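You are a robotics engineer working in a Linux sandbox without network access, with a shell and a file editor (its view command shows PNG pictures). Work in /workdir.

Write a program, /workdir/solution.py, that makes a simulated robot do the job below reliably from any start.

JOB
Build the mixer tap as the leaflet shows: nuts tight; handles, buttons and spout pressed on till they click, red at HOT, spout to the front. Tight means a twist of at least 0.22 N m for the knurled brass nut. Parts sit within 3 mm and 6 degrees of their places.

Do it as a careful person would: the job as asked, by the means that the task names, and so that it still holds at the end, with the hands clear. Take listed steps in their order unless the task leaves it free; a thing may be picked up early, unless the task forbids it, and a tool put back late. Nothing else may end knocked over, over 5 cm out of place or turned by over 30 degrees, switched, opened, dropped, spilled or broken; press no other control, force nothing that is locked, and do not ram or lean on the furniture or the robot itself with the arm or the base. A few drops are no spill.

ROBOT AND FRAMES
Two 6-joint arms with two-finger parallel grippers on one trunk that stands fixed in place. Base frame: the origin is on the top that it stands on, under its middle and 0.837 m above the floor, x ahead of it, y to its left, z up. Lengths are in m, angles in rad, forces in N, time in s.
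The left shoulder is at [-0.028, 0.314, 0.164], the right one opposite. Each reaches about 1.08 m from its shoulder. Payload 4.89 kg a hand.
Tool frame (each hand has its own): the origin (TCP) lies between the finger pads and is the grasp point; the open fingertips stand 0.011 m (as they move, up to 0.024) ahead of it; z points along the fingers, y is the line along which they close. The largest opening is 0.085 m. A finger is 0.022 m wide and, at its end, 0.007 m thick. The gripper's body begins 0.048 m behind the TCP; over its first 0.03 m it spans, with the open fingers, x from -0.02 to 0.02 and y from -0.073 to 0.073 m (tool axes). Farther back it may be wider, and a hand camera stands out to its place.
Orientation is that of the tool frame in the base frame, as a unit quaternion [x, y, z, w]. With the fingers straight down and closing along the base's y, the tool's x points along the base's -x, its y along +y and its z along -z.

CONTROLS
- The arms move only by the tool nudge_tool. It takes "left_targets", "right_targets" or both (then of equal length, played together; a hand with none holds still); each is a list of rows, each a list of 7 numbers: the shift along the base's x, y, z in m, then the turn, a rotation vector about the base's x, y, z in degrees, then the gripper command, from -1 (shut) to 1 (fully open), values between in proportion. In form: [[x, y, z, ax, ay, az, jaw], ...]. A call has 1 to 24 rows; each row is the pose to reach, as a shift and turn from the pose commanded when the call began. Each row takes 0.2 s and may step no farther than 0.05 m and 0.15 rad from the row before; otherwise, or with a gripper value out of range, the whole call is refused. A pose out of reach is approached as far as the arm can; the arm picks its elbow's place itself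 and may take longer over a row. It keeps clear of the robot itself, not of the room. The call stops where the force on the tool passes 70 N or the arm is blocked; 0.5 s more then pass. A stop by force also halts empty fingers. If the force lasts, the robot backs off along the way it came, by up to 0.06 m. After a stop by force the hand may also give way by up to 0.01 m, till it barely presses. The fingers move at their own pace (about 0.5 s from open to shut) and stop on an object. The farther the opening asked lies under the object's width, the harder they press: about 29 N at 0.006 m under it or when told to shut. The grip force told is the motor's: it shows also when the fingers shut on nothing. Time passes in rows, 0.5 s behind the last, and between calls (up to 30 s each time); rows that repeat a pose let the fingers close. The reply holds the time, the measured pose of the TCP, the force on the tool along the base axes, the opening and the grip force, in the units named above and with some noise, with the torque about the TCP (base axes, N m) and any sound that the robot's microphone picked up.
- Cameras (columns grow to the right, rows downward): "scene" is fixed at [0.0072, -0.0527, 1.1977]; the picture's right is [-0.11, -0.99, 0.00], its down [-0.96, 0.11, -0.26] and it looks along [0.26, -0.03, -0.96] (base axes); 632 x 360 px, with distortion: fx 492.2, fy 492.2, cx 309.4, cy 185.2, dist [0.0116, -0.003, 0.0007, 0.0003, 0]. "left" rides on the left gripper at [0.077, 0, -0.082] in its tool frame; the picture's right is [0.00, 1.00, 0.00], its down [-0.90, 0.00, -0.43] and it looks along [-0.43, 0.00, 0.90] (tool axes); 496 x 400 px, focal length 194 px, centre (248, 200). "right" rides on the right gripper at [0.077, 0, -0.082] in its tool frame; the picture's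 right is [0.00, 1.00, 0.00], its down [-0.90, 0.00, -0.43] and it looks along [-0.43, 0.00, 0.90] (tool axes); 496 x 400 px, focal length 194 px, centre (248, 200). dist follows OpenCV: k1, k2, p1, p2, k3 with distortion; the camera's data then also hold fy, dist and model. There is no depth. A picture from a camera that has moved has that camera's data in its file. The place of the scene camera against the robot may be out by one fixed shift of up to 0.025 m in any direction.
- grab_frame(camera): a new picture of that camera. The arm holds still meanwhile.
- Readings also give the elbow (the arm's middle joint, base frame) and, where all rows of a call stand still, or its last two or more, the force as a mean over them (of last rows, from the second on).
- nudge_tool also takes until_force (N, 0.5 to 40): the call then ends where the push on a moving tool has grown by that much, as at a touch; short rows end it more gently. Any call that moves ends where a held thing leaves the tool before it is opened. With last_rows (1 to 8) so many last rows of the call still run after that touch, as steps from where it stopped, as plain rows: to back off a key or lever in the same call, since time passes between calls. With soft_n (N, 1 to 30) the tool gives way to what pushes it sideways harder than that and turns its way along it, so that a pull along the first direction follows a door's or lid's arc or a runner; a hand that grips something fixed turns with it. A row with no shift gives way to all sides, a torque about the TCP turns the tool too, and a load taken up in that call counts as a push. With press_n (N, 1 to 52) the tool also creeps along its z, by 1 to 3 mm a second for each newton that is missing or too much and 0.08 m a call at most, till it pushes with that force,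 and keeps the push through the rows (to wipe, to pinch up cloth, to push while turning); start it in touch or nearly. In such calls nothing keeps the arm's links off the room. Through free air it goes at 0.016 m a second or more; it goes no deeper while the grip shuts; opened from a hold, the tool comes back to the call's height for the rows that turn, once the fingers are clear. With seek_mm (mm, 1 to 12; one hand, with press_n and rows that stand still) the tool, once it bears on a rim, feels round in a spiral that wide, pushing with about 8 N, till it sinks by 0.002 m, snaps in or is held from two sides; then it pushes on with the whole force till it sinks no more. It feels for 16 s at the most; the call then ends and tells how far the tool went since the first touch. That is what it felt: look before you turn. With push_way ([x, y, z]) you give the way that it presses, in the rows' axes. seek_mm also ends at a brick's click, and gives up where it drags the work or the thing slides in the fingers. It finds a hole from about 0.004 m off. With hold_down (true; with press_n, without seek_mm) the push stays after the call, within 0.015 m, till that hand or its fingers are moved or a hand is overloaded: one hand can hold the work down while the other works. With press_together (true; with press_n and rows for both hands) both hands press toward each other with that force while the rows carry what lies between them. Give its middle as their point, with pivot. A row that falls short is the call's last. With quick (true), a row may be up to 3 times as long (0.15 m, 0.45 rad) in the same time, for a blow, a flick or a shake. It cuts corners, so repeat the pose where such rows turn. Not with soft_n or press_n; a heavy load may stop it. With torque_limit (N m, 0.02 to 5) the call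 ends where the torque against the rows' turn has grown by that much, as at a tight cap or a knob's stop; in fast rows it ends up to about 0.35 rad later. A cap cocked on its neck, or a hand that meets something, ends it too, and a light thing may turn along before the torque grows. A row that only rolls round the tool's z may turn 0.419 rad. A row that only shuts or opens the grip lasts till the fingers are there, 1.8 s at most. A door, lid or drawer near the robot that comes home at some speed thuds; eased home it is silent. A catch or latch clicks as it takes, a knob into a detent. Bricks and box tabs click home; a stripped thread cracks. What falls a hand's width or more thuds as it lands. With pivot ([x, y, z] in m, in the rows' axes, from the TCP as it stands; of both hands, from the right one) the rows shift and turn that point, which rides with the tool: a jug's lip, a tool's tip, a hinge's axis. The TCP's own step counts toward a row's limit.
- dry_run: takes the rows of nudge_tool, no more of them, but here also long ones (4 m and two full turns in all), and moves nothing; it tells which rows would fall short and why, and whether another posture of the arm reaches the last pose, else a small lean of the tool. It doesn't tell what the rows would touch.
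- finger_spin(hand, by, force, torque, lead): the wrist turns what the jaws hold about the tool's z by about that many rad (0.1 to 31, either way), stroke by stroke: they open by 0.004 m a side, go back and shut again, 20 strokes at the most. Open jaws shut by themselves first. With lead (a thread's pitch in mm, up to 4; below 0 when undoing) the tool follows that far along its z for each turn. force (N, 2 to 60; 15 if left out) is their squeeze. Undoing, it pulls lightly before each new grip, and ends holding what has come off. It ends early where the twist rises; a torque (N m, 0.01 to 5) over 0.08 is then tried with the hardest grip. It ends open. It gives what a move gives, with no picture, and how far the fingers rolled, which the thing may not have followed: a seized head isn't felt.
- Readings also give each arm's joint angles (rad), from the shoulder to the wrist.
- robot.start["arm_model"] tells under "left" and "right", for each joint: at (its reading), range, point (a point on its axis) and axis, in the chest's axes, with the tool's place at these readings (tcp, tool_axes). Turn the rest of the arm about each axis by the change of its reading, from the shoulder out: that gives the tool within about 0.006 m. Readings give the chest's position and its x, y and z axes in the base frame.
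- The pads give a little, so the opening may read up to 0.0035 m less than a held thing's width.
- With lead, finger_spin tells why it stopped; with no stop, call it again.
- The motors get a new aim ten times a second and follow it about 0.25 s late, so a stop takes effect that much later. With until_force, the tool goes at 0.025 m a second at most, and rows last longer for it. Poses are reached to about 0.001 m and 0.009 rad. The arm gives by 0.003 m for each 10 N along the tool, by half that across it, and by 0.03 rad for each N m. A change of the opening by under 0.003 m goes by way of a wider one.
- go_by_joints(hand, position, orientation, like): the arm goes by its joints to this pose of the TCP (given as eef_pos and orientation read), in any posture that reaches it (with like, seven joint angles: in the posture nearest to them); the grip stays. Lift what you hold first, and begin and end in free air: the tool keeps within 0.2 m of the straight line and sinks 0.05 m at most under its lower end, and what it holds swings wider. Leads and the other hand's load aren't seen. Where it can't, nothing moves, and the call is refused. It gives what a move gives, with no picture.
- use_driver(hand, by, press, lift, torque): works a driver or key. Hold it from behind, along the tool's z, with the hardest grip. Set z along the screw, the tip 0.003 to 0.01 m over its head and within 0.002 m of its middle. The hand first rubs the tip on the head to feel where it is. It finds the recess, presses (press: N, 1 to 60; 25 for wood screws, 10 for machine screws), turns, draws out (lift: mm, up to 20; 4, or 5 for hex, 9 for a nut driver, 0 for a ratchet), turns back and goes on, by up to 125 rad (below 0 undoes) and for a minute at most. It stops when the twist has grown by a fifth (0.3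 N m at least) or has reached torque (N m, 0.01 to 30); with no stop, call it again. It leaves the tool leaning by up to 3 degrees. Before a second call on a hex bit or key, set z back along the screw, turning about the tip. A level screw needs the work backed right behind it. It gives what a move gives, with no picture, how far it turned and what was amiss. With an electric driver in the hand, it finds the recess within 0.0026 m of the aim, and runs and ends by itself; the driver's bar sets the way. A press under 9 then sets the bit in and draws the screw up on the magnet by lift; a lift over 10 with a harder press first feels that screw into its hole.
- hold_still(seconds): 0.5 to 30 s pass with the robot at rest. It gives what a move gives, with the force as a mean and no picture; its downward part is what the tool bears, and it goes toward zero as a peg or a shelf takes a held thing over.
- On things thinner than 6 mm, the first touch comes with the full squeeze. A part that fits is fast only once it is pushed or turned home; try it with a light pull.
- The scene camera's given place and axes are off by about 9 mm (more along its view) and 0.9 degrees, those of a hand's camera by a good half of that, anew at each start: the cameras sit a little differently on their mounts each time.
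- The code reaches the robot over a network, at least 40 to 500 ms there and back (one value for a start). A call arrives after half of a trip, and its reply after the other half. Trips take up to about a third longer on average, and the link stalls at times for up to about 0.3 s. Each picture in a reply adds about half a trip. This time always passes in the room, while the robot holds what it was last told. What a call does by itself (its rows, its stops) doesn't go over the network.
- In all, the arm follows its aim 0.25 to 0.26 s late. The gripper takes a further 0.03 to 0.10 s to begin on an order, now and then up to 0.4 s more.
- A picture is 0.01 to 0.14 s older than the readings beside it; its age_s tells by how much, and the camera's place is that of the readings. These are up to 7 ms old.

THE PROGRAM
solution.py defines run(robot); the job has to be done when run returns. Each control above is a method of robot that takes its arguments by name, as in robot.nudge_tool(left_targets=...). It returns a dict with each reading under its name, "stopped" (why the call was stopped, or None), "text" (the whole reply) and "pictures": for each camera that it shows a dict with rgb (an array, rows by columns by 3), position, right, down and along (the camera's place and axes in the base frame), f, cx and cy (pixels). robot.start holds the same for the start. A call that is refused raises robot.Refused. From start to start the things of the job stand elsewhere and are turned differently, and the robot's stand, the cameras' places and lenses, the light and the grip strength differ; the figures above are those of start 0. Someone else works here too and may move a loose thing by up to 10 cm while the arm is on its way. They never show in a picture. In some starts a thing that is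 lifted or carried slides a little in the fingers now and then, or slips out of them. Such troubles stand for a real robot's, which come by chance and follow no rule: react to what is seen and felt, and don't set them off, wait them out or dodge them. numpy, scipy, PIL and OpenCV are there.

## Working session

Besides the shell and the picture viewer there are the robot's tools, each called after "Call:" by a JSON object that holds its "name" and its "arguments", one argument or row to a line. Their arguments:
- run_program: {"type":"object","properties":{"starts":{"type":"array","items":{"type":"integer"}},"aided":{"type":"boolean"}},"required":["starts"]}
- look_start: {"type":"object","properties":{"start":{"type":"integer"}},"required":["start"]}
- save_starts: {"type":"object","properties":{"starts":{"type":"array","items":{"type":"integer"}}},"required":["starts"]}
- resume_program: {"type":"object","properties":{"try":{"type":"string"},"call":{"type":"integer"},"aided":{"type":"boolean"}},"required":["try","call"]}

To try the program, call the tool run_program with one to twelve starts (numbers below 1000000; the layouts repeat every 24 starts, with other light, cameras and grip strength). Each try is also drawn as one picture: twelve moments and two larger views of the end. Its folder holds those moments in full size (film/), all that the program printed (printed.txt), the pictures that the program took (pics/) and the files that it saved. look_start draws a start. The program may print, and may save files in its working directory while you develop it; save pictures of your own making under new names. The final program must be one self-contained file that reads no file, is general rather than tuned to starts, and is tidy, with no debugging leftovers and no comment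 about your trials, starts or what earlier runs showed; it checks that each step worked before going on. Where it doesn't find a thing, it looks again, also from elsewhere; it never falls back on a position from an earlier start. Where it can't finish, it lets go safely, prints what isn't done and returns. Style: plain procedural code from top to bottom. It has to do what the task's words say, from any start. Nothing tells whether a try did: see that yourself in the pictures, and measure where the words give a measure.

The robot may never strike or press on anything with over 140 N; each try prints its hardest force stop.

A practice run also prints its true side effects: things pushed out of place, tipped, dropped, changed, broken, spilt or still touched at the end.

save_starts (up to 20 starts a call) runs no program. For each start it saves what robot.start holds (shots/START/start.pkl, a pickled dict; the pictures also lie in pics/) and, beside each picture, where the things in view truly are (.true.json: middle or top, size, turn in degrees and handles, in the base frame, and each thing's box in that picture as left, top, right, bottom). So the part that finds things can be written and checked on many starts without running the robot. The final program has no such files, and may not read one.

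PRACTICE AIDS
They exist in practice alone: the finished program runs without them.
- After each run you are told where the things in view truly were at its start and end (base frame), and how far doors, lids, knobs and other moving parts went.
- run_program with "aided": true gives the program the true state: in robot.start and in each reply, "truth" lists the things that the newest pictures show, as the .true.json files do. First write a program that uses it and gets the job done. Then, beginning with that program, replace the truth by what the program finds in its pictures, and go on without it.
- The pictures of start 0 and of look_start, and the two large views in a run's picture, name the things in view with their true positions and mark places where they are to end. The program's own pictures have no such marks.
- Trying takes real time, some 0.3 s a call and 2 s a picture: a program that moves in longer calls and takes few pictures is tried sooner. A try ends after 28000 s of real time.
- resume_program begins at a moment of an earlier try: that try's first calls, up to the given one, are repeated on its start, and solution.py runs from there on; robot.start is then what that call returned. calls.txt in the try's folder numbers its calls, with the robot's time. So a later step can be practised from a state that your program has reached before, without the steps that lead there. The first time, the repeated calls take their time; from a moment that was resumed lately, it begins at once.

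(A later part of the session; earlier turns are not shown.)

```bash
cd /workdir && ls && wc -l src/*.py solution.py && tail -30 solution.py && cat src/k_steps.py
```

```text
__pycache__
build.sh
cache
calib.py
dev.py
dev0.py
devtail.py
e1.py
e2.py
e3.py
e4.py
e5.py
e6.py
e7.py
e8.py
e9.py
explib.py
fake.py
flow.py
geo.py
kin.py
layouts.pkl
layouts.py
lg.sh
mk.sh
old
par.sh
pics
prep.py
quick.py
rect.py
runs
sheet.py
shots
solution.py
src
start0
state.py
sub.py
t1.py
t10.py
t11.py
t12.py
t13.py
t14.py
t15.py
t16.py
t17.py
t18.py
t19.py
t2.py
t20.py
t21.py
t22.py
t23.py
t24.py
t25.py
t26.py
t27.py
t28.py
t29.py
t3.py
t30.py
t31.py
t4.py
t5.py
t6.py
t7.py
t8.py
t9.py
t_cal.py
tl.sh
truthlist.py
v
x1.py
x2.py
x3.py
    86 src/a_head.py
   141 src/b_robot.py
    83 src/c_kit.py
    70 src/d_room.py
   180 src/e_move.py
   125 src/f_cam.py
   100 src/g_fit.py
   256 src/h_find.py
    87 src/i_look.py
   150 src/j_grip.py
   228 src/k_steps.py
    43 src/z_run.py
  1626 solution.py
  3175 total
_wrap('fit_part', before=lambda k, s: log('=====', k, s))
_wrap('tighten', before=lambda s: log('===== tighten', s))
_wrap('look_round', before=lambda p: log('LOOK ROUND', _mm(p)))
_wrap('survey', before=lambda: log('SURVEY'), after=lambda r, m: log('mount', now.mount))
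_wrap('take_stock', after=lambda r, m, v: log('stock', [(p.kind, *np.round(middle_of(p) / MM).astype(int).tolist(), int(tilt_of(p.axes) / DEG)) for p in now.loose + now.tap[:1]], 'missing', [k for k in RESTS if missing(k)]))
_wrap('take', before=lambda p: log('plan', p.part.kind, p.hand, 'lean %.0f' % (p.grip[0] / DEG), p.grip[1:], 'room %.1f' % (p.room / MM), 'open %.0f' % (p.opening / MM), 'tilt %.0f' % (tilt_of(p.part.axes) / DEG), _mm(p.part.origin), '->', _mm(p.goal.origin)), after=lambda r, m, p: log('load', _mm(now.load.origin), now.load.axes[:, 2]))
_wrap('fit', after=lambda r, m, *a, **k: _D.update(score=r[1]))
_wrap('colour_match', after=lambda r, m, v, p: len(v) == 1 and log('  colour %.2f score %.2f' % (r, _D['score']), p.kind))
_wrap('look_closer', after=lambda r, m, h, p: log('closer', _mm(r.origin - p.part.origin), _truth(r)))
_wrap('refit_load', before=lambda v: now.load, after=lambda r, m, v: log('refit_load score %.2f' % r, _mm(now.load.origin - m.origin), 'turn', np.round(turn_between(m.axes, now.load.axes) / DEG, 1), _truth(v.held[0])))
_wrap('refit_tap', before=lambda v: now.tap[0], after=lambda r, m, v: log('refit_tap %.2f' % _D['score'], _mm(now.tap[0].origin - m.origin), '%.2f' % (turn_between(m.axes, now.tap[0].axes)[2] / DEG)))
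_wrap('guide_at', after=lambda r, m, v, s: log('guide %.2f' % _D['score'], r.kind, 'top-socket', _mm(level(r.origin + r.axes[:, 2] * r.shape.height - now.tap[s].origin)), _truth(r)))
_wrap('lower_onto', after=lambda r, m, h, t, g, s: log('seated foot', _mm(held_part(h).origin - level(now.tap[s].origin)), 'clicked', now.clicked))
_wrap('plan_turning', after=lambda r, m, n: log('turning', r[0], 'lean %.0f' % (np.arcsin(-r[2][0][2, 0]) / DEG), len(r[1]) * 10 - 10))
_run = run
def run(robot):
    import traceback
    try: _run(robot); log('END')
    except Exception: log(traceback.format_exc()); print('CRASH')
_STATES = [{'key': [0.4658, -0.0916, 0.3086, 0.2072, -0.9204, 0.2611], 'mount': {'left': [4.063044503261302, -1.3937412135491634, -6.564726838301186, 0.1904343415094336, 0.02561602862589493, 0.039939814374156765], 'right': [1.2472792126953811, -6.86736264289376, 6.263909227705591, 0.12368708408950002, -0.39891985277715264, -0.20616806151763617]}, 'tint': {'left': [4.824785232543945, 0.11943713575601578, 0.194086492061615], 'right': [4.486662864685059, 0.1861175298690796, 0.18128538131713867]}, 'leaflet': [[0.5394439019312312, -0.16045782838463138, 0.0], [[0.8090169943749473, 0.0, 0.587785252292473], [0.0, 0.9999999999999999, 0.0], [-0.587785252292473, 0.0, 0.8090169943749473]], [-0.004, -0.23353607350795114, 0.0], [0.2, 0.23353607350795114, 0.328]], 'things': [('tray', [0.34513821478245676, -0.404750393014163, 0.0], [[0.9999997427542776, 0.0007172805441138337, 0.0], [-0.0007172805441138339, 0.9999997427542775, 0.0], [0.0, 0.0, 1.0]]), ('plate', [0.2635062089466143, -0.042478752188585184, 3.469446951953614e-18], [[0.9243341584915743, -0.3815840188551833, 0.0], [0.38158401885518334, 0.9243341584915743, 0.0], [0.0, 0.0, 0.9999999999999999]]), ('socket', [0.19325681290125465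, -0.07147913762157912, 3.469446951953614e-18], [[0.9243341584915743, -0.3815840188551833, 0.0], [0.38158401885518334, 0.9243341584915743, 0.0], [0.0, 0.0, 0.9999999999999999]]), ('socket', [0.2635062089466143, -0.042478752188585184, 3.469446951953614e-18], [[0.9243341584915743, -0.3815840188551833, 0.0], [0.38158401885518334, 0.9243341584915743, 0.0], [0.0, 0.0, 0.9999999999999999]]), ('socket', [0.333755604991974, -0.013478366755591251, 3.469446951953614e-18], [[0.9243341584915743, -0.3815840188551833, 0.0], [0.38158401885518334, 0.9243341584915743, 0.0], [0.0, 0.0, 0.9999999999999999]]), ('seal', [0.2474050986591119, -0.2847504561555983, 0.019], [[1.0, 0.0, 0.0], [0.0, 1.0, 0.0], [0.0, 0.0, 1.0]]), ('seal', [0.24742580955158466, -0.40510659288955064, 0.019], [[1.0, 0.0, 0.0], [0.0, 1.0, 0.0], [0.0, 0.0, 1.0]]), ('seal', [0.24730510625194196, -0.3449523626310659, 0.019], [[1.0, 0.0, 0.0], [0.0, 1.0, 0.0], [0.0, 0.0, 1.0]]), ('red button', [0.24761162149910504, -0.4651969255014476, 0.019], [[1.0, 0.0, 0.0], [0.0, 1.0, 0.0], [0.0, 0.0, 1.0]]), ('blue button', [0.24750806979412832, -0.5251493714745568, 0.019], [[1.0, 0.0, 0.0], [0.0, 1.0, 0.0], [0.0, 0.0, 1.0]]), ('nut', [0.29509349567877124, -0.43916318157688666, 0.01], [[1.0, 0.0, 0.0], [0.0, 1.0, 0.0], [0.0, 0.0, 1.0]]), ('nut', [0.4369479670054138, -0.07296518574704487, 0.0], [[1.0, 0.0, 0.0], [0.0, 1.0, 0.0], [0.0, 0.0, 1.0]]), ('nut', [0.18875492701705995, -0.3801247336892111, 0.0], [[1.0, 0.0, 0.0], [0.0, 1.0, 0.0], [0.0, 0.0, 1.0]]), ('cartridge', [0.4982229932531996, -0.2221147178689745, 0.0], [[1.0, 0.0, 0.0], [0.0, 1.0, 0.0], [0.0, 0.0, 1.0]]), ('cartridge', [0.4973433361596611, -0.5543710301733888, 0.0], [[1.0, 0.0, 0.0], [0.0, 1.0, 0.0], [0.0, 0.0, 1.0]]), ('collar', [0.18769019499762316, -0.5528540818181741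, 0.0], [[1.0, 0.0, 0.0], [0.0, 1.0, 0.0], [0.0, 0.0, 1.0]]), ('riser', [0.4426522219260947, -0.3802366595204939, 0.010000000000000002], [[1.0, 0.0, 0.0], [0.0, 1.0, 0.0], [0.0, 0.0, 1.0]]), ('spout', [0.4425280551063551, -0.4335284607546079, 0.010000000000000002], [[-0.0011573568725984148, 0.9999993302623105, 0.0], [-0.9999993302623105, -0.001157356872598415, 0.0], [0.0, 0.0, 1.0]]), ('handle', [0.377626798249599, -0.44140343390968817, 0.01], [[-0.0020285057644052955, -0.9999979425800656, 0.0], [0.9999979425800655, -0.0020285057644052955, 0.0], [0.0, 0.0, 1.0]]), ('handle', [0.37107871919422203, -0.5353982703650249, 0.009999999999999998], [[-0.2907242439270099, -0.9568068843779651, 0.0], [0.9568068843779651, -0.29072424392700985, 0.0], [0.0, 0.0, 1.0]]), ('spring', [0.5115512841915991, -0.43920859306205523, 0.0], [[1.0, 0.0, 0.0], [0.0, 1.0, 0.0], [0.0, 0.0, 1.0]]), ('cover', [0.4738586264340319, -0.15405956075083582, 0.0], [[1.0, 0.0, 0.0], [0.0, 1.0, 0.0], [0.0, 0.0, 1.0]]), ('cover', [0.21605965489005097, -0.2221360209231974, 0.0], [[1.0, 0.0, 0.0], [0.0, 1.0, 0.0], [0.0, 0.0, 1.0]])]}, {'key': [0.5606, -0.023, 0.3077, 0.2075, -0.9162, 0.3003], 'mount': {'left': [-3.5845270804781757, -1.1482376858491607, -12.247317584816349, -0.246345379351577, 0.27859582462369836, 0.37424358081856], 'right': [1.1030947993276148, -5.558962734761666, 14.172781122082721, -0.3134617293224535, 0.09829332919856108, 0.1499192814326733]}, 'tint': {'left': [4.595193386077881, 0.07501425594091415, 0.24520613253116608], 'right': [4.484776020050049, 0.11071325838565826, 0.21026299893856049]}, 'leaflet': [[0.537866530756077, -0.1988676182192895, 0.0], [[0.8090169943749473, 0.0, 0.587785252292473], [0.0, 0.9999999999999999, 0.0], [-0.587785252292473, 0.0, 0.8090169943749473]], [-0.004, -0.2232555212630135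, 0.0], [0.2, 0.2232555212630135, 0.328]], 'things': [('tray', [0.33604043003612555, -0.45686438047998584, 0.0], [[0.9984075744900941, -0.056412012912212185, 0.0], [0.056412012912212185, 0.9984075744900941, 0.0], [0.0, 0.0, 1.0]]), ('plate', [0.42131873079815463, -0.1392112737111086, 1.0408340855860843e-17], [[0.24395342794305472, -0.9697869482493732, 0.0], [0.9697869482493733, 0.2439534279430547, 0.0], [0.0, 0.0, 0.9999999999999997]]), ('socket', [0.4027782702744825, -0.21291508177806096, 1.0408340855860843e-17], [[0.24395342794305472, -0.9697869482493732, 0.0], [0.9697869482493733, 0.2439534279430547, 0.0], [0.0, 0.0, 0.9999999999999997]]), ('socket', [0.42131873079815463, -0.1392112737111086, 1.0408340855860843e-17], [[0.24395342794305472, -0.9697869482493732, 0.0], [0.9697869482493733, 0.2439534279430547, 0.0], [0.0, 0.0, 0.9999999999999997]]), ('socket', [0.43985919132182677, -0.06550746564415626, 1.0408340855860843e-17], [[0.24395342794305472, -0.9697869482493732, 0.0], [0.9697869482493733, 0.2439534279430547, 0.0], [0.0, 0.0, 0.9999999999999997]]), ('seal', [0.23181128741409615, -0.3429165523949122, 0.019], [[1.0, 0.0, 0.0], [0.0, 1.0, 0.0], [0.0, 0.0, 1.0]]), ('seal', [0.2383781591757555, -0.4630330518123093, 0.019], [[1.0, 0.0, 0.0], [0.0, 1.0, 0.0], [0.0, 0.0, 1.0]]), ('seal', [0.23517576055463882, -0.40307369038709967, 0.019], [[1.0, 0.0, 0.0], [0.0, 1.0, 0.0], [0.0, 0.0, 1.0]]), ('red button', [0.2417546924496995, -0.523297676486137, 0.019], [[1.0, 0.0, 0.0], [0.0, 1.0, 0.0], [0.0, 0.0, 1.0]]), ('blue button', [0.47913164460923496, -0.06206441478588257, 0.012], [[1.0, 0.0, 0.0], [0.0, 1.0, 0.0], [0.0, 0.0, 1.0]]), ('nut', [0.3036058211522312, -0.4635325179230873, 0.01], [[1.0, 0.0, 0.0], [0.0, 1.0, 0.0], [0.0, 0.0, 1.0]]), ('nut', [0.504182836388606, -0.3943077963284144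, 0.0], [[1.0, 0.0, 0.0], [0.0, 1.0, 0.0], [0.0, 0.0, 1.0]]), ('nut', [0.20443984068533982, -0.6366720426207835, 0.0], [[1.0, 0.0, 0.0], [0.0, 1.0, 0.0], [0.0, 0.0, 1.0]]), ('cartridge', [0.21451160224891794, -0.2615340984016233, 0.0], [[1.0, 0.0, 0.0], [0.0, 1.0, 0.0], [0.0, 0.0, 1.0]]), ('cartridge', [0.5146599851220605, -0.5862579576365416, 0.0], [[1.0, 0.0, 0.0], [0.0, 1.0, 0.0], [0.0, 0.0, 1.0]]), ('collar', [0.5122361047132303, -0.3389262353201725, 0.0], [[1.0, 0.0, 0.0], [0.0, 1.0, 0.0], [0.0, 0.0, 1.0]]), ('riser', [0.4315946397362801, -0.4267156690855688, 0.010000000000000002], [[1.0, 0.0, 0.0], [0.0, 1.0, 0.0], [0.0, 0.0, 1.0]]), ('spout', [0.43473183435733154, -0.4799030156522247, 0.009999999999999988], [[0.050307116784632656, 0.9987337953633177, 0.0], [-0.9987337953633177, 0.050307116784632656, 0.0], [0.0, 0.0, 1.0000000000000002]]), ('handle', [0.37495869956856615, -0.5706478608438535, 0.01], [[-0.05312932547071771, -0.9985876400071386, 0.0], [0.9985876400071387, -0.05312932547071771, 0.0], [0.0, 0.0, 1.0]]), ('handle', [0.3703277265573614, -0.4918262718253706, 0.010000000000000002], [[-0.05983003582419849, -0.9982085788117002, 0.0], [0.9982085788117006, -0.05983003582419849, 0.0], [0.0, 0.0, 0.9999999999999999]]), ('spring', [0.2823379845914964, -0.573768961846426, 0.010000000000000002], [[1.0, 0.0, 0.0], [0.0, 1.0, 0.0], [0.0, 0.0, 1.0]]), ('cover', [0.3659276126221074, -0.41586076771353764, 0.010000000000000002], [[1.0, 0.0, 0.0], [0.0, 1.0, 0.0], [0.0, 0.0, 1.0]]), ('cover', [0.2990956153663772, -0.3422017771814566, 0.010000000000000002], [[1.0, 0.0, 0.0], [0.0, 1.0, 0.0], [0.0, 0.0, 1.0]])]}, {'key': [0.4727, -0.045, 0.288, 0.2079, -0.9131, 0.3126], 'mount': {'left': [0.03842355233200671, -4.268790182016122, -7.89031273191747, 0.3385333185213842, -0.4107430367813726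, 0.3599522584769328], 'right': [1.5952145357864107, -6.04197648998514, 10.51300708391076, 0.0688125839410432, -0.056028418325943866, 0.28733366971257573]}, 'tint': {'left': [4.826661109924316, 0.12437676638364792, 0.2243405282497406], 'right': [4.447683811187744, 0.11716324090957642, 0.18245568871498108]}, 'leaflet': [[0.5351040817627216, -0.2215683146415776, 0.0], [[0.8090169943749473, 0.0, 0.587785252292473], [0.0, 0.9999999999999999, 0.0], [-0.587785252292473, 0.0, 0.8090169943749473]], [-0.004, -0.21, 0.0], [0.2, 0.21, 0.328]], 'things': [('tray', [0.3450496544364074, -0.4547597822855303, 3.469446951953614e-18], [[0.9999998191115071, 0.0006014789714672735, 0.0], [-0.0006014789714672735, 0.9999998191115071, 0.0], [0.0, 0.0, 0.9999999999999999]]), ('plate', [0.34367807398251315, -0.1241598141634986, 6.938893903907228e-18], [[-0.05095763272723965, -0.9987008158937468, 0.0], [0.9987008158937469, -0.05095763272723966, 0.0], [0.0, 0.0, 0.9999999999999998]]), ('socket', [0.34755085406978337, -0.20006107617142338, 6.938893903907228e-18], [[-0.05095763272723965, -0.9987008158937468, 0.0], [0.9987008158937469, -0.05095763272723966, 0.0], [0.0, 0.0, 0.9999999999999998]]), ('socket', [0.34367807398251315, -0.1241598141634986, 6.938893903907228e-18], [[-0.05095763272723965, -0.9987008158937468, 0.0], [0.9987008158937469, -0.05095763272723966, 0.0], [0.0, 0.0, 0.9999999999999998]]), ('socket', [0.33980529389524294, -0.04825855215557384, 6.938893903907228e-18], [[-0.05095763272723965, -0.9987008158937468, 0.0], [0.9987008158937469, -0.05095763272723966, 0.0], [0.0, 0.0, 0.9999999999999998]]), ('seal', [0.24750842690228797, -0.3951436718762575, 0.019], [[1.0, 0.0, 0.0], [0.0, 1.0, 0.0], [0.0, 0.0, 1.0]]), ('seal', [0.24725110527336613, -0.3348000485797824, 0.019], [[1.0, 0.0, 0.0],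 [0.0, 1.0, 0.0], [0.0, 0.0, 1.0]]), ('seal', [0.24774771513137614, -0.4552118442136541, 0.019], [[1.0, 0.0, 0.0], [0.0, 1.0, 0.0], [0.0, 0.0, 1.0]]), ('red button', [0.24749469642904398, -0.5154293490060157, 0.019], [[1.0, 0.0, 0.0], [0.0, 1.0, 0.0], [0.0, 0.0, 1.0]]), ('blue button', [0.3782774025622764, -0.03200612084978607, 0.012], [[1.0, 0.0, 0.0], [0.0, 1.0, 0.0], [0.0, 0.0, 1.0]]), ('nut', [0.5027597897862147, -0.382615859600956, 0.0], [[1.0, 0.0, 0.0], [0.0, 1.0, 0.0], [0.0, 0.0, 1.0]]), ('nut', [0.29030905703289694, -0.6261635626098692, 0.0], [[1.0, 0.0, 0.0], [0.0, 1.0, 0.0], [0.0, 0.0, 1.0]]), ('nut', [0.40496523743099133, -0.3050352406561613, 0.006941431507938079], [[-0.9997413952294282, 0.005375222852329964, 0.02209637173844511], [0.008339060028299481, -0.8173216890427815, 0.5761212690901973], [0.0211566240823101, 0.5761565443519173, 0.8170655014488721]]), ('cartridge', [0.5024674519559887, -0.27906658977239857, 0.0], [[1.0, 0.0, 0.0], [0.0, 1.0, 0.0], [0.0, 0.0, 1.0]]), ('cartridge', [0.513848254451104, -0.5190900315535648, 0.0], [[1.0, 0.0, 0.0], [0.0, 1.0, 0.0], [0.0, 0.0, 1.0]]), ('collar', [0.3796895926358043, -0.3833120260810071, 0.01], [[1.0, 0.0, 0.0], [0.0, 1.0, 0.0], [0.0, 0.0, 1.0]]), ('riser', [0.44266097900121704, -0.43025659888473233, 0.010000000000000002], [[1.0, 0.0, 0.0], [0.0, 1.0, 0.0], [0.0, 0.0, 1.0]]), ('spout', [0.4426547219316764, -0.4833107757960041, 0.010000000000000009], [[-0.003959619712547525, 0.9999921606751384, 0.0], [-0.9999921606751385, -0.003959619712547527, 0.0], [0.0, 0.0, 0.9999999999999998]]), ('handle', [0.3776746598317845, -0.5705169175775838, 0.010000000000000002], [[0.0008431571940757957, -0.99999964454291, 0.0], [0.99999964454291, 0.0008431571940757957, 0.0], [0.0, 0.0, 0.9999999999999999]]), ('handle', [0.3773341849889997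, -0.4912448750665648, 0.010000000000000002], [[-0.0017597467684615032, -0.9999984516444567, 0.0], [0.9999984516444566, -0.001759746768461504, 0.0], [0.0, 0.0, 0.9999999999999998]]), ('spring', [0.49436088510867493, -0.46117148748427345, 0.0], [[1.0, 0.0, 0.0], [0.0, 1.0, 0.0], [0.0, 0.0, 1.0]]), ('cover', [0.4587191333329187, -0.1992408083932816, 0.0], [[1.0, 0.0, 0.0], [0.0, 1.0, 0.0], [0.0, 0.0, 1.0]]), ('cover', [0.2020027643007632, -0.2472752482093295, 0.0], [[1.0, 0.0, 0.0], [0.0, 1.0, 0.0], [0.0, 0.0, 1.0]])]}, {'key': [0.4704, -0.0632, 0.2519, 0.2077, -0.9136, 0.3358], 'mount': {'left': [3.1204695007823067, -1.0084560086602805, 14.170176863711891, -0.11649970376006415, 0.2501139888653171, -0.056928564514429646], 'right': [-2.2905516450880445, 1.164635530466811, -11.240874037243225, -0.6643913096743753, -0.024218669200791933, 0.09609813509903249]}, 'tint': {'left': [4.569282054901123, 0.1512894332408905, 0.28151339292526245], 'right': [4.505921840667725, 0.04668772965669632, 0.23449060320854187]}, 'leaflet': [[0.4852104904777783, -0.16056298860391813, 0.0], [[0.8090169943749473, 0.0, 0.587785252292473], [0.0, 0.9999999999999999, 0.0], [-0.587785252292473, 0.0, 0.8090169943749473]], [-0.004, -0.21407881323890837, 0.0], [0.2, 0.21407881323890837, 0.328]], 'things': [('tray', [0.2955095226725551, -0.40456805700578957, 0.0], [[0.9999996989118346, 0.0007760001551133418, 0.0], [-0.0007760001551133415, 0.9999996989118346, 0.0], [0.0, 0.0, 1.0]]), ('plate', [0.3220413053141853, -0.10275437139686935, 0.0], [[-0.07588408638008891, 0.997116645851557, 0.0], [-0.9971166458515567, -0.0758840863800889, 0.0], [0.0, 0.0, 0.9999999999999999]]), ('socket', [0.327808495879072, -0.02697350631215105, 0.0], [[-0.07588408638008891, 0.997116645851557, 0.0], [-0.9971166458515567, -0.0758840863800889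, 0.0], [0.0, 0.0, 0.9999999999999999]]), ('socket', [0.3220413053141853, -0.10275437139686935, 0.0], [[-0.07588408638008891, 0.997116645851557, 0.0], [-0.9971166458515567, -0.0758840863800889, 0.0], [0.0, 0.0, 0.9999999999999999]]), ('socket', [0.31627411474929856, -0.1785352364815877, 0.0], [[-0.07588408638008891, 0.997116645851557, 0.0], [-0.9971166458515567, -0.0758840863800889, 0.0], [0.0, 0.0, 0.9999999999999999]]), ('seal', [0.19763055772474608, -0.2850130180026164, 0.019], [[1.0, 0.0, 0.0], [0.0, 1.0, 0.0], [0.0, 0.0, 1.0]]), ('seal', [0.19719142658472713, -0.40520051740534024, 0.019], [[1.0, 0.0, 0.0], [0.0, 1.0, 0.0], [0.0, 0.0, 1.0]]), ('seal', [0.19734185101532636, -0.3449924353665956, 0.019], [[1.0, 0.0, 0.0], [0.0, 1.0, 0.0], [0.0, 0.0, 1.0]]), ('red button', [0.19722964343657676, -0.4656028890932665, 0.019], [[1.0, 0.0, 0.0], [0.0, 1.0, 0.0], [0.0, 0.0, 1.0]]), ('blue button', [0.19745717720897846, -0.5254908297526153, 0.019], [[1.0, 0.0, 0.0], [0.0, 1.0, 0.0], [0.0, 0.0, 1.0]]), ('nut', [0.42657268971624174, -0.22982283948123536, 0.0], [[1.0, 0.0, 0.0], [0.0, 1.0, 0.0], [0.0, 0.0, 1.0]]), ('nut', [0.4515550867961351, -0.30195273763240266, 0.0], [[1.0, 0.0, 0.0], [0.0, 1.0, 0.0], [0.0, 0.0, 1.0]]), ('nut', [0.4777317358003693, -0.41655209721440495, 0.0], [[1.0, 0.0, 0.0], [0.0, 1.0, 0.0], [0.0, 0.0, 1.0]]), ('cartridge', [0.3428552951178272, -0.3428779358715015, 0.010000000000000002], [[1.0, 0.0, 0.0], [0.0, 1.0, 0.0], [0.0, 0.0, 1.0]]), ('cartridge', [0.4762041154244549, -0.5209567464339538, 0.0], [[1.0, 0.0, 0.0], [0.0, 1.0, 0.0], [0.0, 0.0, 1.0]]), ('collar', [0.2880999011544474, -0.586094308128736, 0.0], [[1.0, 0.0, 0.0], [0.0, 1.0, 0.0], [0.0, 0.0, 1.0]]), ('riser', [0.3926840178179025, -0.3801199717327653, 0.010000000000000002], [[1.0, 0.0, 0.0], [0.0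, 1.0, 0.0], [0.0, 0.0, 1.0]]), ('spout', [0.3927644220352758, -0.4323739775430048, 0.010000000000000009], [[-0.002606384939907885, 0.999996603373004, 0.0], [-0.999996603373004, -0.002606384939907885, 0.0], [0.0, 0.0, 0.9999999999999999]]), ('handle', [0.3275897573926649, -0.441373990858096, 0.01], [[-0.004429705819936379, -0.9999901888050448, 0.0], [0.9999901888050448, -0.004429705819936379, 0.0], [0.0, 0.0, 1.0]]), ('handle', [0.3275663342528509, -0.5205737842345078, 0.010000000000000002], [[-0.0012110357616129587, -0.9999992666959232, 0.0], [0.9999992666959232, -0.0012110357616129587, 0.0], [0.0, 0.0, 0.9999999999999999]]), ('spring', [0.16889918158232697, -0.5820170057062356, 0.0], [[1.0, 0.0, 0.0], [0.0, 1.0, 0.0], [0.0, 0.0, 1.0]]), ('cover', [0.4289829461895709, -0.12099714879252031, 0.0], [[1.0, 0.0, 0.0], [0.0, 1.0, 0.0], [0.0, 0.0, 1.0]]), ('cover', [0.1619866896552498, -0.13147837183953645, 0.0], [[1.0, 0.0, 0.0], [0.0, 1.0, 0.0], [0.0, 0.0, 1.0]])]}]
< truncated lines 114-126 >
...------------------------------------ taking and setting down

def look_closer(hand, plan):
    """The part as the hand sees it from over its place."""
    view, others = view_from(hand, plan.tcp, plan.tool), without(things(), plan.part)
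    hinges = [] if is_round(plan.part) and tilt_of(plan.part.axes) < 0.1 else [UP]
    (part,), score = fit([view], slide([view], [plan.part], [EX, EY], 0.004, others), [EX, EY], hinges, others)
    now.loose = without(now.loose, plan.part)
    if score < 0.85 * LEAST_LIKENESS[part.kind][0] or colour_match([view], part) < 0.15 * LEAST_LIKENESS[part.kind][1]:
        look_round(middle_of(part))
        raise Trouble(f"the {part.kind} is not where it was")
    now.loose.append(part)
    return part


def take(plan):
    hand, width = plan.hand, GRIPS[plan.part.kind][0]
    now.jaw[hand] = plan.opening
    part = look_closer(hand, plan)
    spin = part.axes @ plan.part.axes.T
    tcp, tool = part.origin + spin @ (plan.tcp - plan.part.origin), spin @ plan.tool
    straight(hand, tcp * [1, 1, 0] + now.aim[hand][0] * UP, tool)
    come_down(hand, tcp, tool)
    set_jaw(hand, 0)
    if not -0.0045 < width_of(hand) - width < 0.0035:
        let_go(hand, plan.opening)
        look_round(middle_of(part))
        raise Trouble(f"the fingers did not get the {part.kind}")
    tcp, held_tool = pose_of(hand)
    load = shifted(part, -held_tool.T @ tcp, held_tool.T)
    load = shifted(load, np.zeros(3), turn(turn_between(load.axes, tool.T @ part.axes) * [1, 0, 1]), tip_reach(width) * UP)
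    now.loose, now.held_width = without(now.loose, part), width_of(hand)
    now.load = shifted(load, -load.origin * EY)
    straight(hand, now.aim[hand][0] + 0.02 * UP, step=0.005)


def let_go(hand, opening):
    now.load = None
    set_jaw(hand, opening)
    lift_clear(hand)


def tool_for(goal, tool):
    """The tool's axes, near to these, in which it holds its load as the goal stands."""
    tool = turn(np.cross(tool @ now.load.axes[:, 2], goal.axes[:, 2])) @ tool
    if not is_round(goal):
        x = goal.axes.T @ tool @ now.load.axes[:, 0]
        tool = turn(-goal.axes[:, 2] * wrap(bearing(x), np.pi / 2)) @ tool
    return tool


def refit_load(view):
    """Follows the held part where it has slid down or swung in the fingers."""
    (held,), view.held = view.held, []
    hinges = [view.tool[:, 1], held.axes[:, 2]] * (held.kind == "spout")
    (part,), score = fit([view], slide([view], [held], [UP], 0.003), [UP], hinges, about=view.tcp + view.tool[:, 2] * 0.015)
    view.held = [part if hinges or held.origin[2] - part.origin[2] > 0.0022 else held]
    now.load = shifted(view.held[0], -view.tool.T @ view.tcp, view.tool.T)
    return score


def set_down(plan):
    """Puts the load on a free spot and looks how it has come to rest."""
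    hand, goal = plan.hand, plan.goal
    tool = tool_for(goal, plan.last_tool)
    tcp = goal.origin - tool @ now.load.origin
    go(hand, tcp, tool)
    come_down(hand, tcp + 0.008 * UP, tool)
    straight(hand, tcp - 0.008 * UP, step=0.0012, until_force=2.5)
    now.loose.append(goal)
    let_go(hand, GRIPS[goal.kind][0] + 0.014)
    look_round(middle_of(goal))


# ---------------------------------------------------------------- the job

HOT, MIDDLE, COLD = 1, 2, 3
STEPS = [("seal", HOT), ("seal", MIDDLE), ("seal", COLD), ("cartridge", HOT), ("cartridge", COLD), ("riser", MIDDLE),
         ("nut", HOT), ("nut", COLD), ("nut", MIDDLE), ("cover", HOT), ("cover", COLD), ("handle", HOT), ("handle", COLD),
         ("red button", HOT), ("blue button", COLD), ("spring", MIDDLE), ("collar", MIDDLE), ("spout", MIDDLE)]
# For each kind: the height of its foot (mm) where its fit gets close, where the fingers let go and where it ends; the push (N).
SEATS = {kind: np.array(measures) * [MM, MM, MM, 1] for kind, measures in {
    "seal": (62, 55.5, 42, 0), "cartridge": (56, 48, 48, 14), "riser": (56, 48, 48, 14), "nut": (59, 53, 48.5, 5),
    "cover": (54, 46, 46, 5), "handle": (90, 82, 82, 10), "red button": (111, 105, 105, 10), "blue button": (111, 105, 105, 10),
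    "spring": (72, 63.5, 63.5, 0), "collar": (132, 123.5, 123.5, 0), "spout": (146, 134, 134, 12)}.items()}
CLICKING = ("handle", "red button", "blue button", "spout")
DOWN = [0, 0, -1]
ASIDES = np.vstack([np.zeros(3), ring(0.0011, 0, 7)[np.arange(7) * 3 % 7], ring(0.0023, 0, 11)[np.arange(11) * 4 % 11]])


def seat_of(kind, station):
    axes = now.tap[0].axes @ turn(UP * -np.pi / 2 * (kind == "spout"))
    return thing(kind, level(now.tap[station].origin) + SEATS[kind][1] * UP, axes)


def fetch(kind, station):
    """Takes up a part of this kind in a grip that it can be fitted from, setting it down elsewhere first if need be."""
    for _ in range(4):
        if not loose(kind):
            survey()
        direct = [part for part in loose(kind) if tilt_of(part.axes) < 4 * DEG or kind == "spout"]
        plan = max(filter(None, (plan_move(part, seat_of(kind, station)) for part in direct)), key=lambda plan: plan.merit, default=None)
        if plan:
            take(plan)
            return plan
        plan = next(filter(None, map(plan_relay, loose(kind))), None)
        if not plan:
            break
        take(plan)
        set_down(plan)
    raise Trouble(f"no {kind} can be got hold of")


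def guide_at(view, station):
    """The tallest part at a station, as this view shows it."""
    stack = stack_under(now.tap[station].origin)
    guide = max(stack, key=lambda part: part.origin[2] + part.shape.height)
    others = without(now.tap, guide)
    if guide.kind == "riser":
        (seen,), score = fit([view], [guide], [], [EX, EY], others, (3, 1.5, 1, 0.7), guide.origin)
    else:
        (seen,), score = fit([view], [guide], [EX, EY], [], others)
    return seen if score > 0.35 else guide


def sight_station(hand, tool, kind, station):
    """Looks past the load at its station, and gives the part there that is to guide it."""
    for _ in range(2):
        place = now.tap[station].origin
        foot = level(place) + (top_over(place) + 0.02) * UP - 0.03 * unit(level(tool[:, 0]))
        view = view_from(hand, foot - tool @ now.load.origin, tool)
        refit_load(view)
        if refit_tap([view]):
            return guide_at(view, station)
        look_round(now.tap[0].origin)
    raise Trouble("the tap is not where it was")


def lower_onto(hand, tool, guide, station):
    """Lowers the load along its guide till it is seated. Where it bears on a rim, it is lifted and tried a little to the side."""
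    kind, socket = now.load.kind, level(now.tap[station].origin)
    close, seated, _, push = SEATS[kind]

    def tcp_at(height):
        along = guide.origin + guide.axes[:, 2] * (height - guide.origin[2])
        return ((along + socket + height * UP) / 2 if kind == "nut" and height < 0.075 else along) - tool @ now.load.origin

    go(hand, tcp_at(top_over(socket)), tool)
    come_down(hand, tcp_at(top_over(socket) + 0.003), tool)
    lowest, centre, aside, asides = 1.0, np.zeros(3), np.zeros(3), iter(ASIDES)
    while aside is not None:
        touched = not straight(hand, tcp_at(seated - 0.004) + centre + aside, tool, step=0.0012, until_force=3.5)
        if push and not now.clicked and (touched or kind in CLICKING):
            stay(hand, 6, press_n=push, push_way=DOWN)
        height = held_part(hand).origin[2]
        if kind in CLICKING and height < close - 0.002 and not now.clicked:
            stay(hand, 8, press_n=22, push_way=DOWN)
        if height < (seated + close) / 2 or now.clicked:
            return
        if height < lowest - 0.002:
            lowest, centre, asides = height, centre + aside, iter(ASIDES)
        aside = next(asides, None)
        straight(hand, now.aim[hand][0] + 0.004 * UP)
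        if aside is not None:
            home_in(hand, tcp_at(height + 0.003) + centre + aside, tool)
    raise Trouble(f"the {kind} does not go down to its seat")


def fit_part(kind, station):
    if not now.load:
        now.plan = fetch(kind, station)
    plan, hand, now.clicked = now.plan, now.busy, False
    guide = sight_station(hand, plan.last_tool, kind, station)
    seat = seat_of(kind, station)
    lower_onto(hand, tool_for(seat, plan.last_tool), guide, station)
    seat.origin = level(held_part(hand).origin + seat.origin) / 2 + SEATS[kind][1 if kind == "nut" else 2] * UP
    now.tap.append(seat)
    let_go(hand, GRIPS[kind][0] + RELEASE)
    check_seated(hand, seat)


def check_seated(hand, part):
    view = take_view(hand)
    refit_tap([view])


def tighten(station):
    """Turns the nut down stroke by stroke till it holds the twist."""
    nut = stack_under(now.tap[station].origin)[-1]
    hand, tcps, tools = plan_turning(nut)
    opening = GRIPS["nut"][0] + RELEASE
    now.jaw[hand] = opening
    refit_tap([view_from(hand, nut.origin + tcps[0], tools[0])])
    foot = level(now.tap[station].origin) + nut.origin * UP
    come_down(hand, foot + tcps[0], tools[0])
    sweep, turned = (len(tcps) - 1) * 10 * DEG, 0.0

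    def arc(start, end, step, sink=0.0):
        angles = np.linspace(start, end, int(np.ceil(abs(end - start) / step)) + 1)[1:]
        return [(foot + turn(-UP * angle) @ tcps[0] - UP * sink * (angle - start), turn(-UP * angle) @ tools[0]) for angle in angles]

    def angle_now():
        return -turn_between(tools[0], pose_of(hand)[1])[2]

    pitch, snug = 0.0015 / (2 * np.pi), False
    while turned < 12 * np.pi:
        set_jaw(hand, 0)
        if abs(width_of(hand) - GRIPS["nut"][0]) > 0.004:
            let_go(hand, opening)
            raise Trouble("the fingers did not get the nut")
        if snug:
            play(hand, arc(0, min(sweep, 50 * DEG), 3 * DEG), torque_limit=0.33)
        else:
            play(hand, arc(0, sweep, 8 * DEG, pitch), torque_limit=0.15)
        twist, angle = now.reading[hand + "_torque"][2], angle_now()
        force = level(force_on(hand))
        foot += -UP * pitch * angle * (foot[2] > SEATS["nut"][2]) + force * 0.0001 * (length(force) > 4)
        turned += angle
        set_jaw(hand, opening)
        if snug and twist > 0.26:
            break
        snug = angle < sweep - 6 * DEG or twist > 0.12
        play(hand, arc(angle, 0, 8 * DEG))
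    now.tap = without(now.tap, nut) + [thing("nut", level(now.tap[station].origin) + SEATS["nut"][2] * UP)]
    lift_clear(hand)
    take_view(hand)
```

```bash
cd /workdir && cat src/z_run.py src/j_grip.py
```

```text
def begin(robot):
    now.robot, now.reading, now.busy, now.load, now.clicked = robot, robot.start, None, None, False
    now.aim = {hand: pose_of(hand) for hand in HANDS}
    now.jaw = {hand: FULL_OPENING for hand in HANDS}
    now.mount = {hand: np.zeros(6) for hand in HANDS}
    now.tray, now.tap, now.loose, now.tint = None, [], [], {}
    now.floor, now.leaflet = 0.14, leaflet_block(np.array([0.49, -0.2, 0]), 0.7)


def recover():
    hand = now.busy
    if now.load and width_of(hand) < now.held_width * 0.5:
        now.load = None
        now.jaw[hand] = 0.05
        lift_clear(hand)
        look_round(level(pose_of(hand)[0]))
    lift_clear(hand)


def persist(step, *arguments):
    for attempt in range(2):
        try:
            return step(*arguments)
        except Trouble as trouble:
            last = trouble
            log("TROUBLE", trouble)
            recover()
    raise last


def run(robot):
    begin(robot)
    try:
        persist(survey)
        for kind, station in STEPS:
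            persist(fit_part, kind, station)
            if kind == "nut":
                persist(tighten, station)
        park(now.busy)
    except (Trouble, SystemError) as trouble:
        print("Not done:", kind, station, trouble)


# ---------------------------------------------------------------- choosing a grip

# For each kind (mm): its width in the fingers, how near to its foot they may come, and the top of the band that they can hold.
GRIPS = {kind: np.array(measures) * MM for kind, measures in {
    "seal": (18, 1.5, 3.5), "cartridge": (17.8, 12.5, 26), "riser": (15, 55, 100), "nut": (35.4, 3, 15), "cover": (44, 5, 19),
    "handle": (37, 9, 22), "red button": (17.6, 2.5, 9), "blue button": (17.6, 2.5, 9), "spring": (24, 30, 60),
    "collar": (28, 2.5, 10), "spout": (16, 52, 85)}.items()}
ENOUGH_ROOM, LEAST_ROOM, RELEASE = 0.005, 0.002, 0.009


def grip_poses(kind, lean, ahead, rise, step=15):
    """Tool poses in a part's frame, from each side that it allows; the fingertips' middle is ahead of its axis by so much."""
    width, low, _ = GRIPS[kind]
    sides = np.array({"handle": (45, 135, 225, 315), "spout": (0, 180, 90, 270)}.get(kind, range(0, 360, step))) * DEG
    tools = pointing(sides, lean)
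    tips = heading(sides) * ahead * np.sign(lean) + UP * (low + rise + PAD_HALF_WIDTH * abs(np.sin(lean)))
    return tips - tools[..., 2] * tip_reach(width), tools


def grips_for(part):
    """The ways to hold a part as (drawback, lean, ahead, rise), best first; the drawback counts against the room round the hand."""
    width, low, top = GRIPS[part.kind]
    axis, tilt, grips = np.arange(low, top, 0.2 * MM)[:, None] * UP, tilt_of(part.axes), []
    leans = np.array([0, 7, 15, 25, 35, 45, 60, 75, 90, 110, 135, 180]) * DEG
    for lean, ahead, rise in itertools.product([*leans, *-leans[1:-1]], (0, 0.0035, 0.007), (0, 0.003, 0.012)):
        tcps, tools = grip_poses(part.kind, lean, ahead, rise)
        on_pad = (axis - tcps[0]) @ tools[0]
        held = ((abs(on_pad[:, 0]) < PAD_HALF_WIDTH) & (on_pad[:, 2] < tip_reach(width))).sum() * 0.2 * MM / min(top - low, 0.012)
        slant = abs(abs(lean) - tilt) if tilt > 1 else abs(lean)
        if held > 0.4 and (lean or not ahead) and abs(abs(lean) - tilt) < 62 * DEG:
            grips.append((0.003 * slant * (3 if part.kind == "handle" else 1) + 0.0003 * (lean < 0) + 0.002 * (1 - min(held, 1))
                          + 0.05 * (ahead + rise), lean, ahead, rise))
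    return sorted(grips)


def room_for(hand, joints, width, parts):
    """For each posture, the room round the hand and the arm; -1 where it meets the robot."""
    return np.where(robot_gap(hand, joints, width, PARKED[other(hand)]) > 0, scene_gap(hand, joints, width, parts), -1)


def obstacles(handled):
    """All things; those being handled are known best, so the hand may come nearer to them."""
    shrunk = [thing(part.kind, part.origin, part.axes) for part in handled]
    for part in shrunk:
        part.shape = SimpleNamespace(**{**vars(part.shape), "balls": part.shape.balls - [0, 0, 0, 0.003]})
    return [part for part in things() if not any(part is each for each in handled)] + shrunk


def approaches(hand, part, poses, width, parts, height):
    """These grips on a part, each with the arm's posture and the least room on the way straight down from this much higher."""
    axes = frame_about(part.axes[:, 2]) if is_round(part) else part.axes
    tcps, tools, rises = part.origin + poses[0] @ axes.T, axes @ poses[1], np.array([0, 0.01, 0.025, *np.linspace(0.045, height, 3)])
    joints = joints_for(hand, tcps[:, None] + rises[:, None] * UP, np.repeat(tools[:, None], len(rises), 1))
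    fair = (abs(np.diff(joints, axis=1)) < 0.6).all((1, 2)) & (abs(tools[:, 2, 1]) < 0.18) & (tools[:, 2, 2] < -0.45)
    rooms = np.where(fair, 2 * ENOUGH_ROOM, -1.0)
    for k in range(len(rises)):
        clear = rooms > LEAST_ROOM
        if clear.any():
            rooms[clear] = np.minimum(rooms[clear], room_for(hand, joints[clear, k], width, parts))
    return SimpleNamespace(tcps=tcps, tools=tools, joints=np.nan_to_num(joints[:, 0]), rooms=np.where(rooms > LEAST_ROOM, rooms, -1))


def stack_under(place):
    return [part for part in now.tap[1:] if length(level(part.origin - place)) < 0.02]


def top_over(place):
    """The height of what stands at a place."""
    return max([place[2]] + [part.origin[2] + part.shape.height for part in stack_under(place)])


def plan_move(part, goal):
    """The hand, opening and tool poses with the most room for taking a part up and putting it at a goal; None if there are none."""
    width, best, least = GRIPS[part.kind][0], None, -0.1
    at_part, at_goal = obstacles([part]), without(obstacles(stack_under(goal.origin)), part)
    drop = max(0.08, top_over(goal.origin) + 0.03 - goal.origin[2])
    for (drawback, *grip), hand, spare in itertools.product(grips_for(part), (now.busy, other(now.busy)), (0.014, 0.008)):
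        drawback += 0.0005 * (hand != now.busy) + 0.0015 * (spare < 0.01)
        if ENOUGH_ROOM - drawback <= least or abs(abs(grip[0]) - tilt_of(goal.axes)) > 62 * DEG:
            continue
        poses = grip_poses(part.kind, *grip)
        takes = approaches(hand, part, poses, width + spare, at_part, 0.08)
        if takes.rooms.max() - drawback <= least:
            continue
        puts = approaches(hand, shifted(goal, 0.002 * UP), poses, width + RELEASE, at_goal, drop)
        rooms = np.minimum(takes.rooms[:, None], puts.rooms)
        if part.kind == "spout":
            rooms = np.where(np.eye(4), rooms - [0, 0.0005, 0.003, 0.003], -1)
        rolls = abs(takes.joints[:, 5:] - puts.joints[:, 5]) + abs(takes.joints[:, 5:] - joints_of(hand)[5])
        merits = 5 * np.minimum(rooms, ENOUGH_ROOM) + takes.rooms[:, None] + puts.rooms - 0.0005 * rolls
        i, j = np.unravel_index(merits.argmax(), merits.shape)
        if min(rooms[i, j], ENOUGH_ROOM) - drawback > least:
            least = min(rooms[i, j], ENOUGH_ROOM) - drawback
            best = SimpleNamespace(part=part, goal=goal, hand=hand, opening=width + spare, merit=least, grip=grip, room=rooms[i, j],
                                   tcp=takes.tcps[i], tool=takes.tools[i], last_tool=puts.tools[j])
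    return best


def free_spots(part):
    """Clear, flat places between the tray and the tap or on the tray, the roomier and nearer first."""
    corners = now.tray.origin + (now.tray.shape.slab * [[1, 1, 0], [-1, 1, 0], [-1, -1, 0], [1, -1, 0]]) @ now.tray.axes.T
    hull = cv2.convexHull(np.float32([*corners, now.tap[0].origin])[:, :2].copy())
    spots = np.array([cell for cell in CELLS[::4, ::4].reshape(-1, 3) if cv2.pointPolygonTest(hull, tuple(cell[:2]), True) > 0.02])
    balls = balls_of(without(things(), part))
    gaps = cdist(spots[:, :2], balls[:, :2]) - balls[:, 3]
    merits = np.minimum(gaps.min(1), 0.045) + 0.3 * np.minimum(gaps[:, balls[:, 2] > 0.02].min(1), 0.1) - 0.03 * length(spots - part.origin)
    merits[(gaps.min(1) < 0.024) | on_slab(now.tap[0], spots) | (room_gap(spots + 0.1 * UP) < 0.08)] = -1
    chosen = []
    for k in np.argsort(-merits):
        if merits[k] > -1 and len(chosen) < 4 and all(length(level(spots[k] - spot)) > 0.05 for spot in chosen):
            chosen.append(spots[k] + ground_height(spots[k]) * UP)
    return chosen


def plan_standing(part, spots):
    return next(filter(None, (plan_move(part, thing(part.kind, spot)) for spot in spots)), None)


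def plan_relay(part):
    """A move that stands an awkward part on a free spot, or else lays it there so that it can be stood up next."""
    spots, tilt = free_spots(part), tilt_of(part.axes)
    plan = plan_standing(part, spots)
    for spot, yaw in itertools.product(spots if tilt > 1 else [], np.arange(0, 360, 45) * DEG):
        if not plan:
            lying = resting(part.kind, tilt if tilt < 2 else np.pi / 2, yaw)
            lying = shifted(lying, spot - level(middle_of(lying)))
            plan = plan_standing(lying, [spot]) and plan_move(part, lying)
    return plan


def plan_turning(nut):
    """The hand and the tool poses round a nut's foot, clockwise, of the longest stroke that there is room for."""
    best, most, parts = None, 0, obstacles(stack_under(nut.origin)[:1] + [nut])
    for lean, hand in itertools.product(np.array([0, 27, 35, -27, -35]) * DEG, (now.busy, other(now.busy))):
        ease = 1 - 0.3 * abs(lean) - 0.1 * (hand != now.busy)
        if 11 * ease > most:
            tcps, tools = grip_poses("nut", lean, 0.004, 0, step=10)
            ways = approaches(hand, nut, (tcps[::-1], tools[::-1]), GRIPS["nut"][0] + RELEASE, parts, top_over(nut.origin) - 0.03)
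            roomy = ways.rooms > 0.0035
            onward = roomy & np.roll(roomy, -1) & (abs(np.roll(ways.joints, -1, 0) - ways.joints) < 0.45).all(1)
            counts = np.array([np.append(np.roll(onward, -first), False).argmin() for first in range(36)])
            first, count = counts.argmax(), counts.max()
            if count >= 4 and min(count, 11) * ease > most:
                stroke = (first + max(count - 12, 0) // 2 + np.arange(min(count, 12) + 1)) % 36
                most, best = min(count, 11) * ease, (hand, ways.tcps[stroke] - nut.origin, ways.tools[stroke])
    if not best:
        raise Trouble("there is no room to turn the nut")
    return best
```

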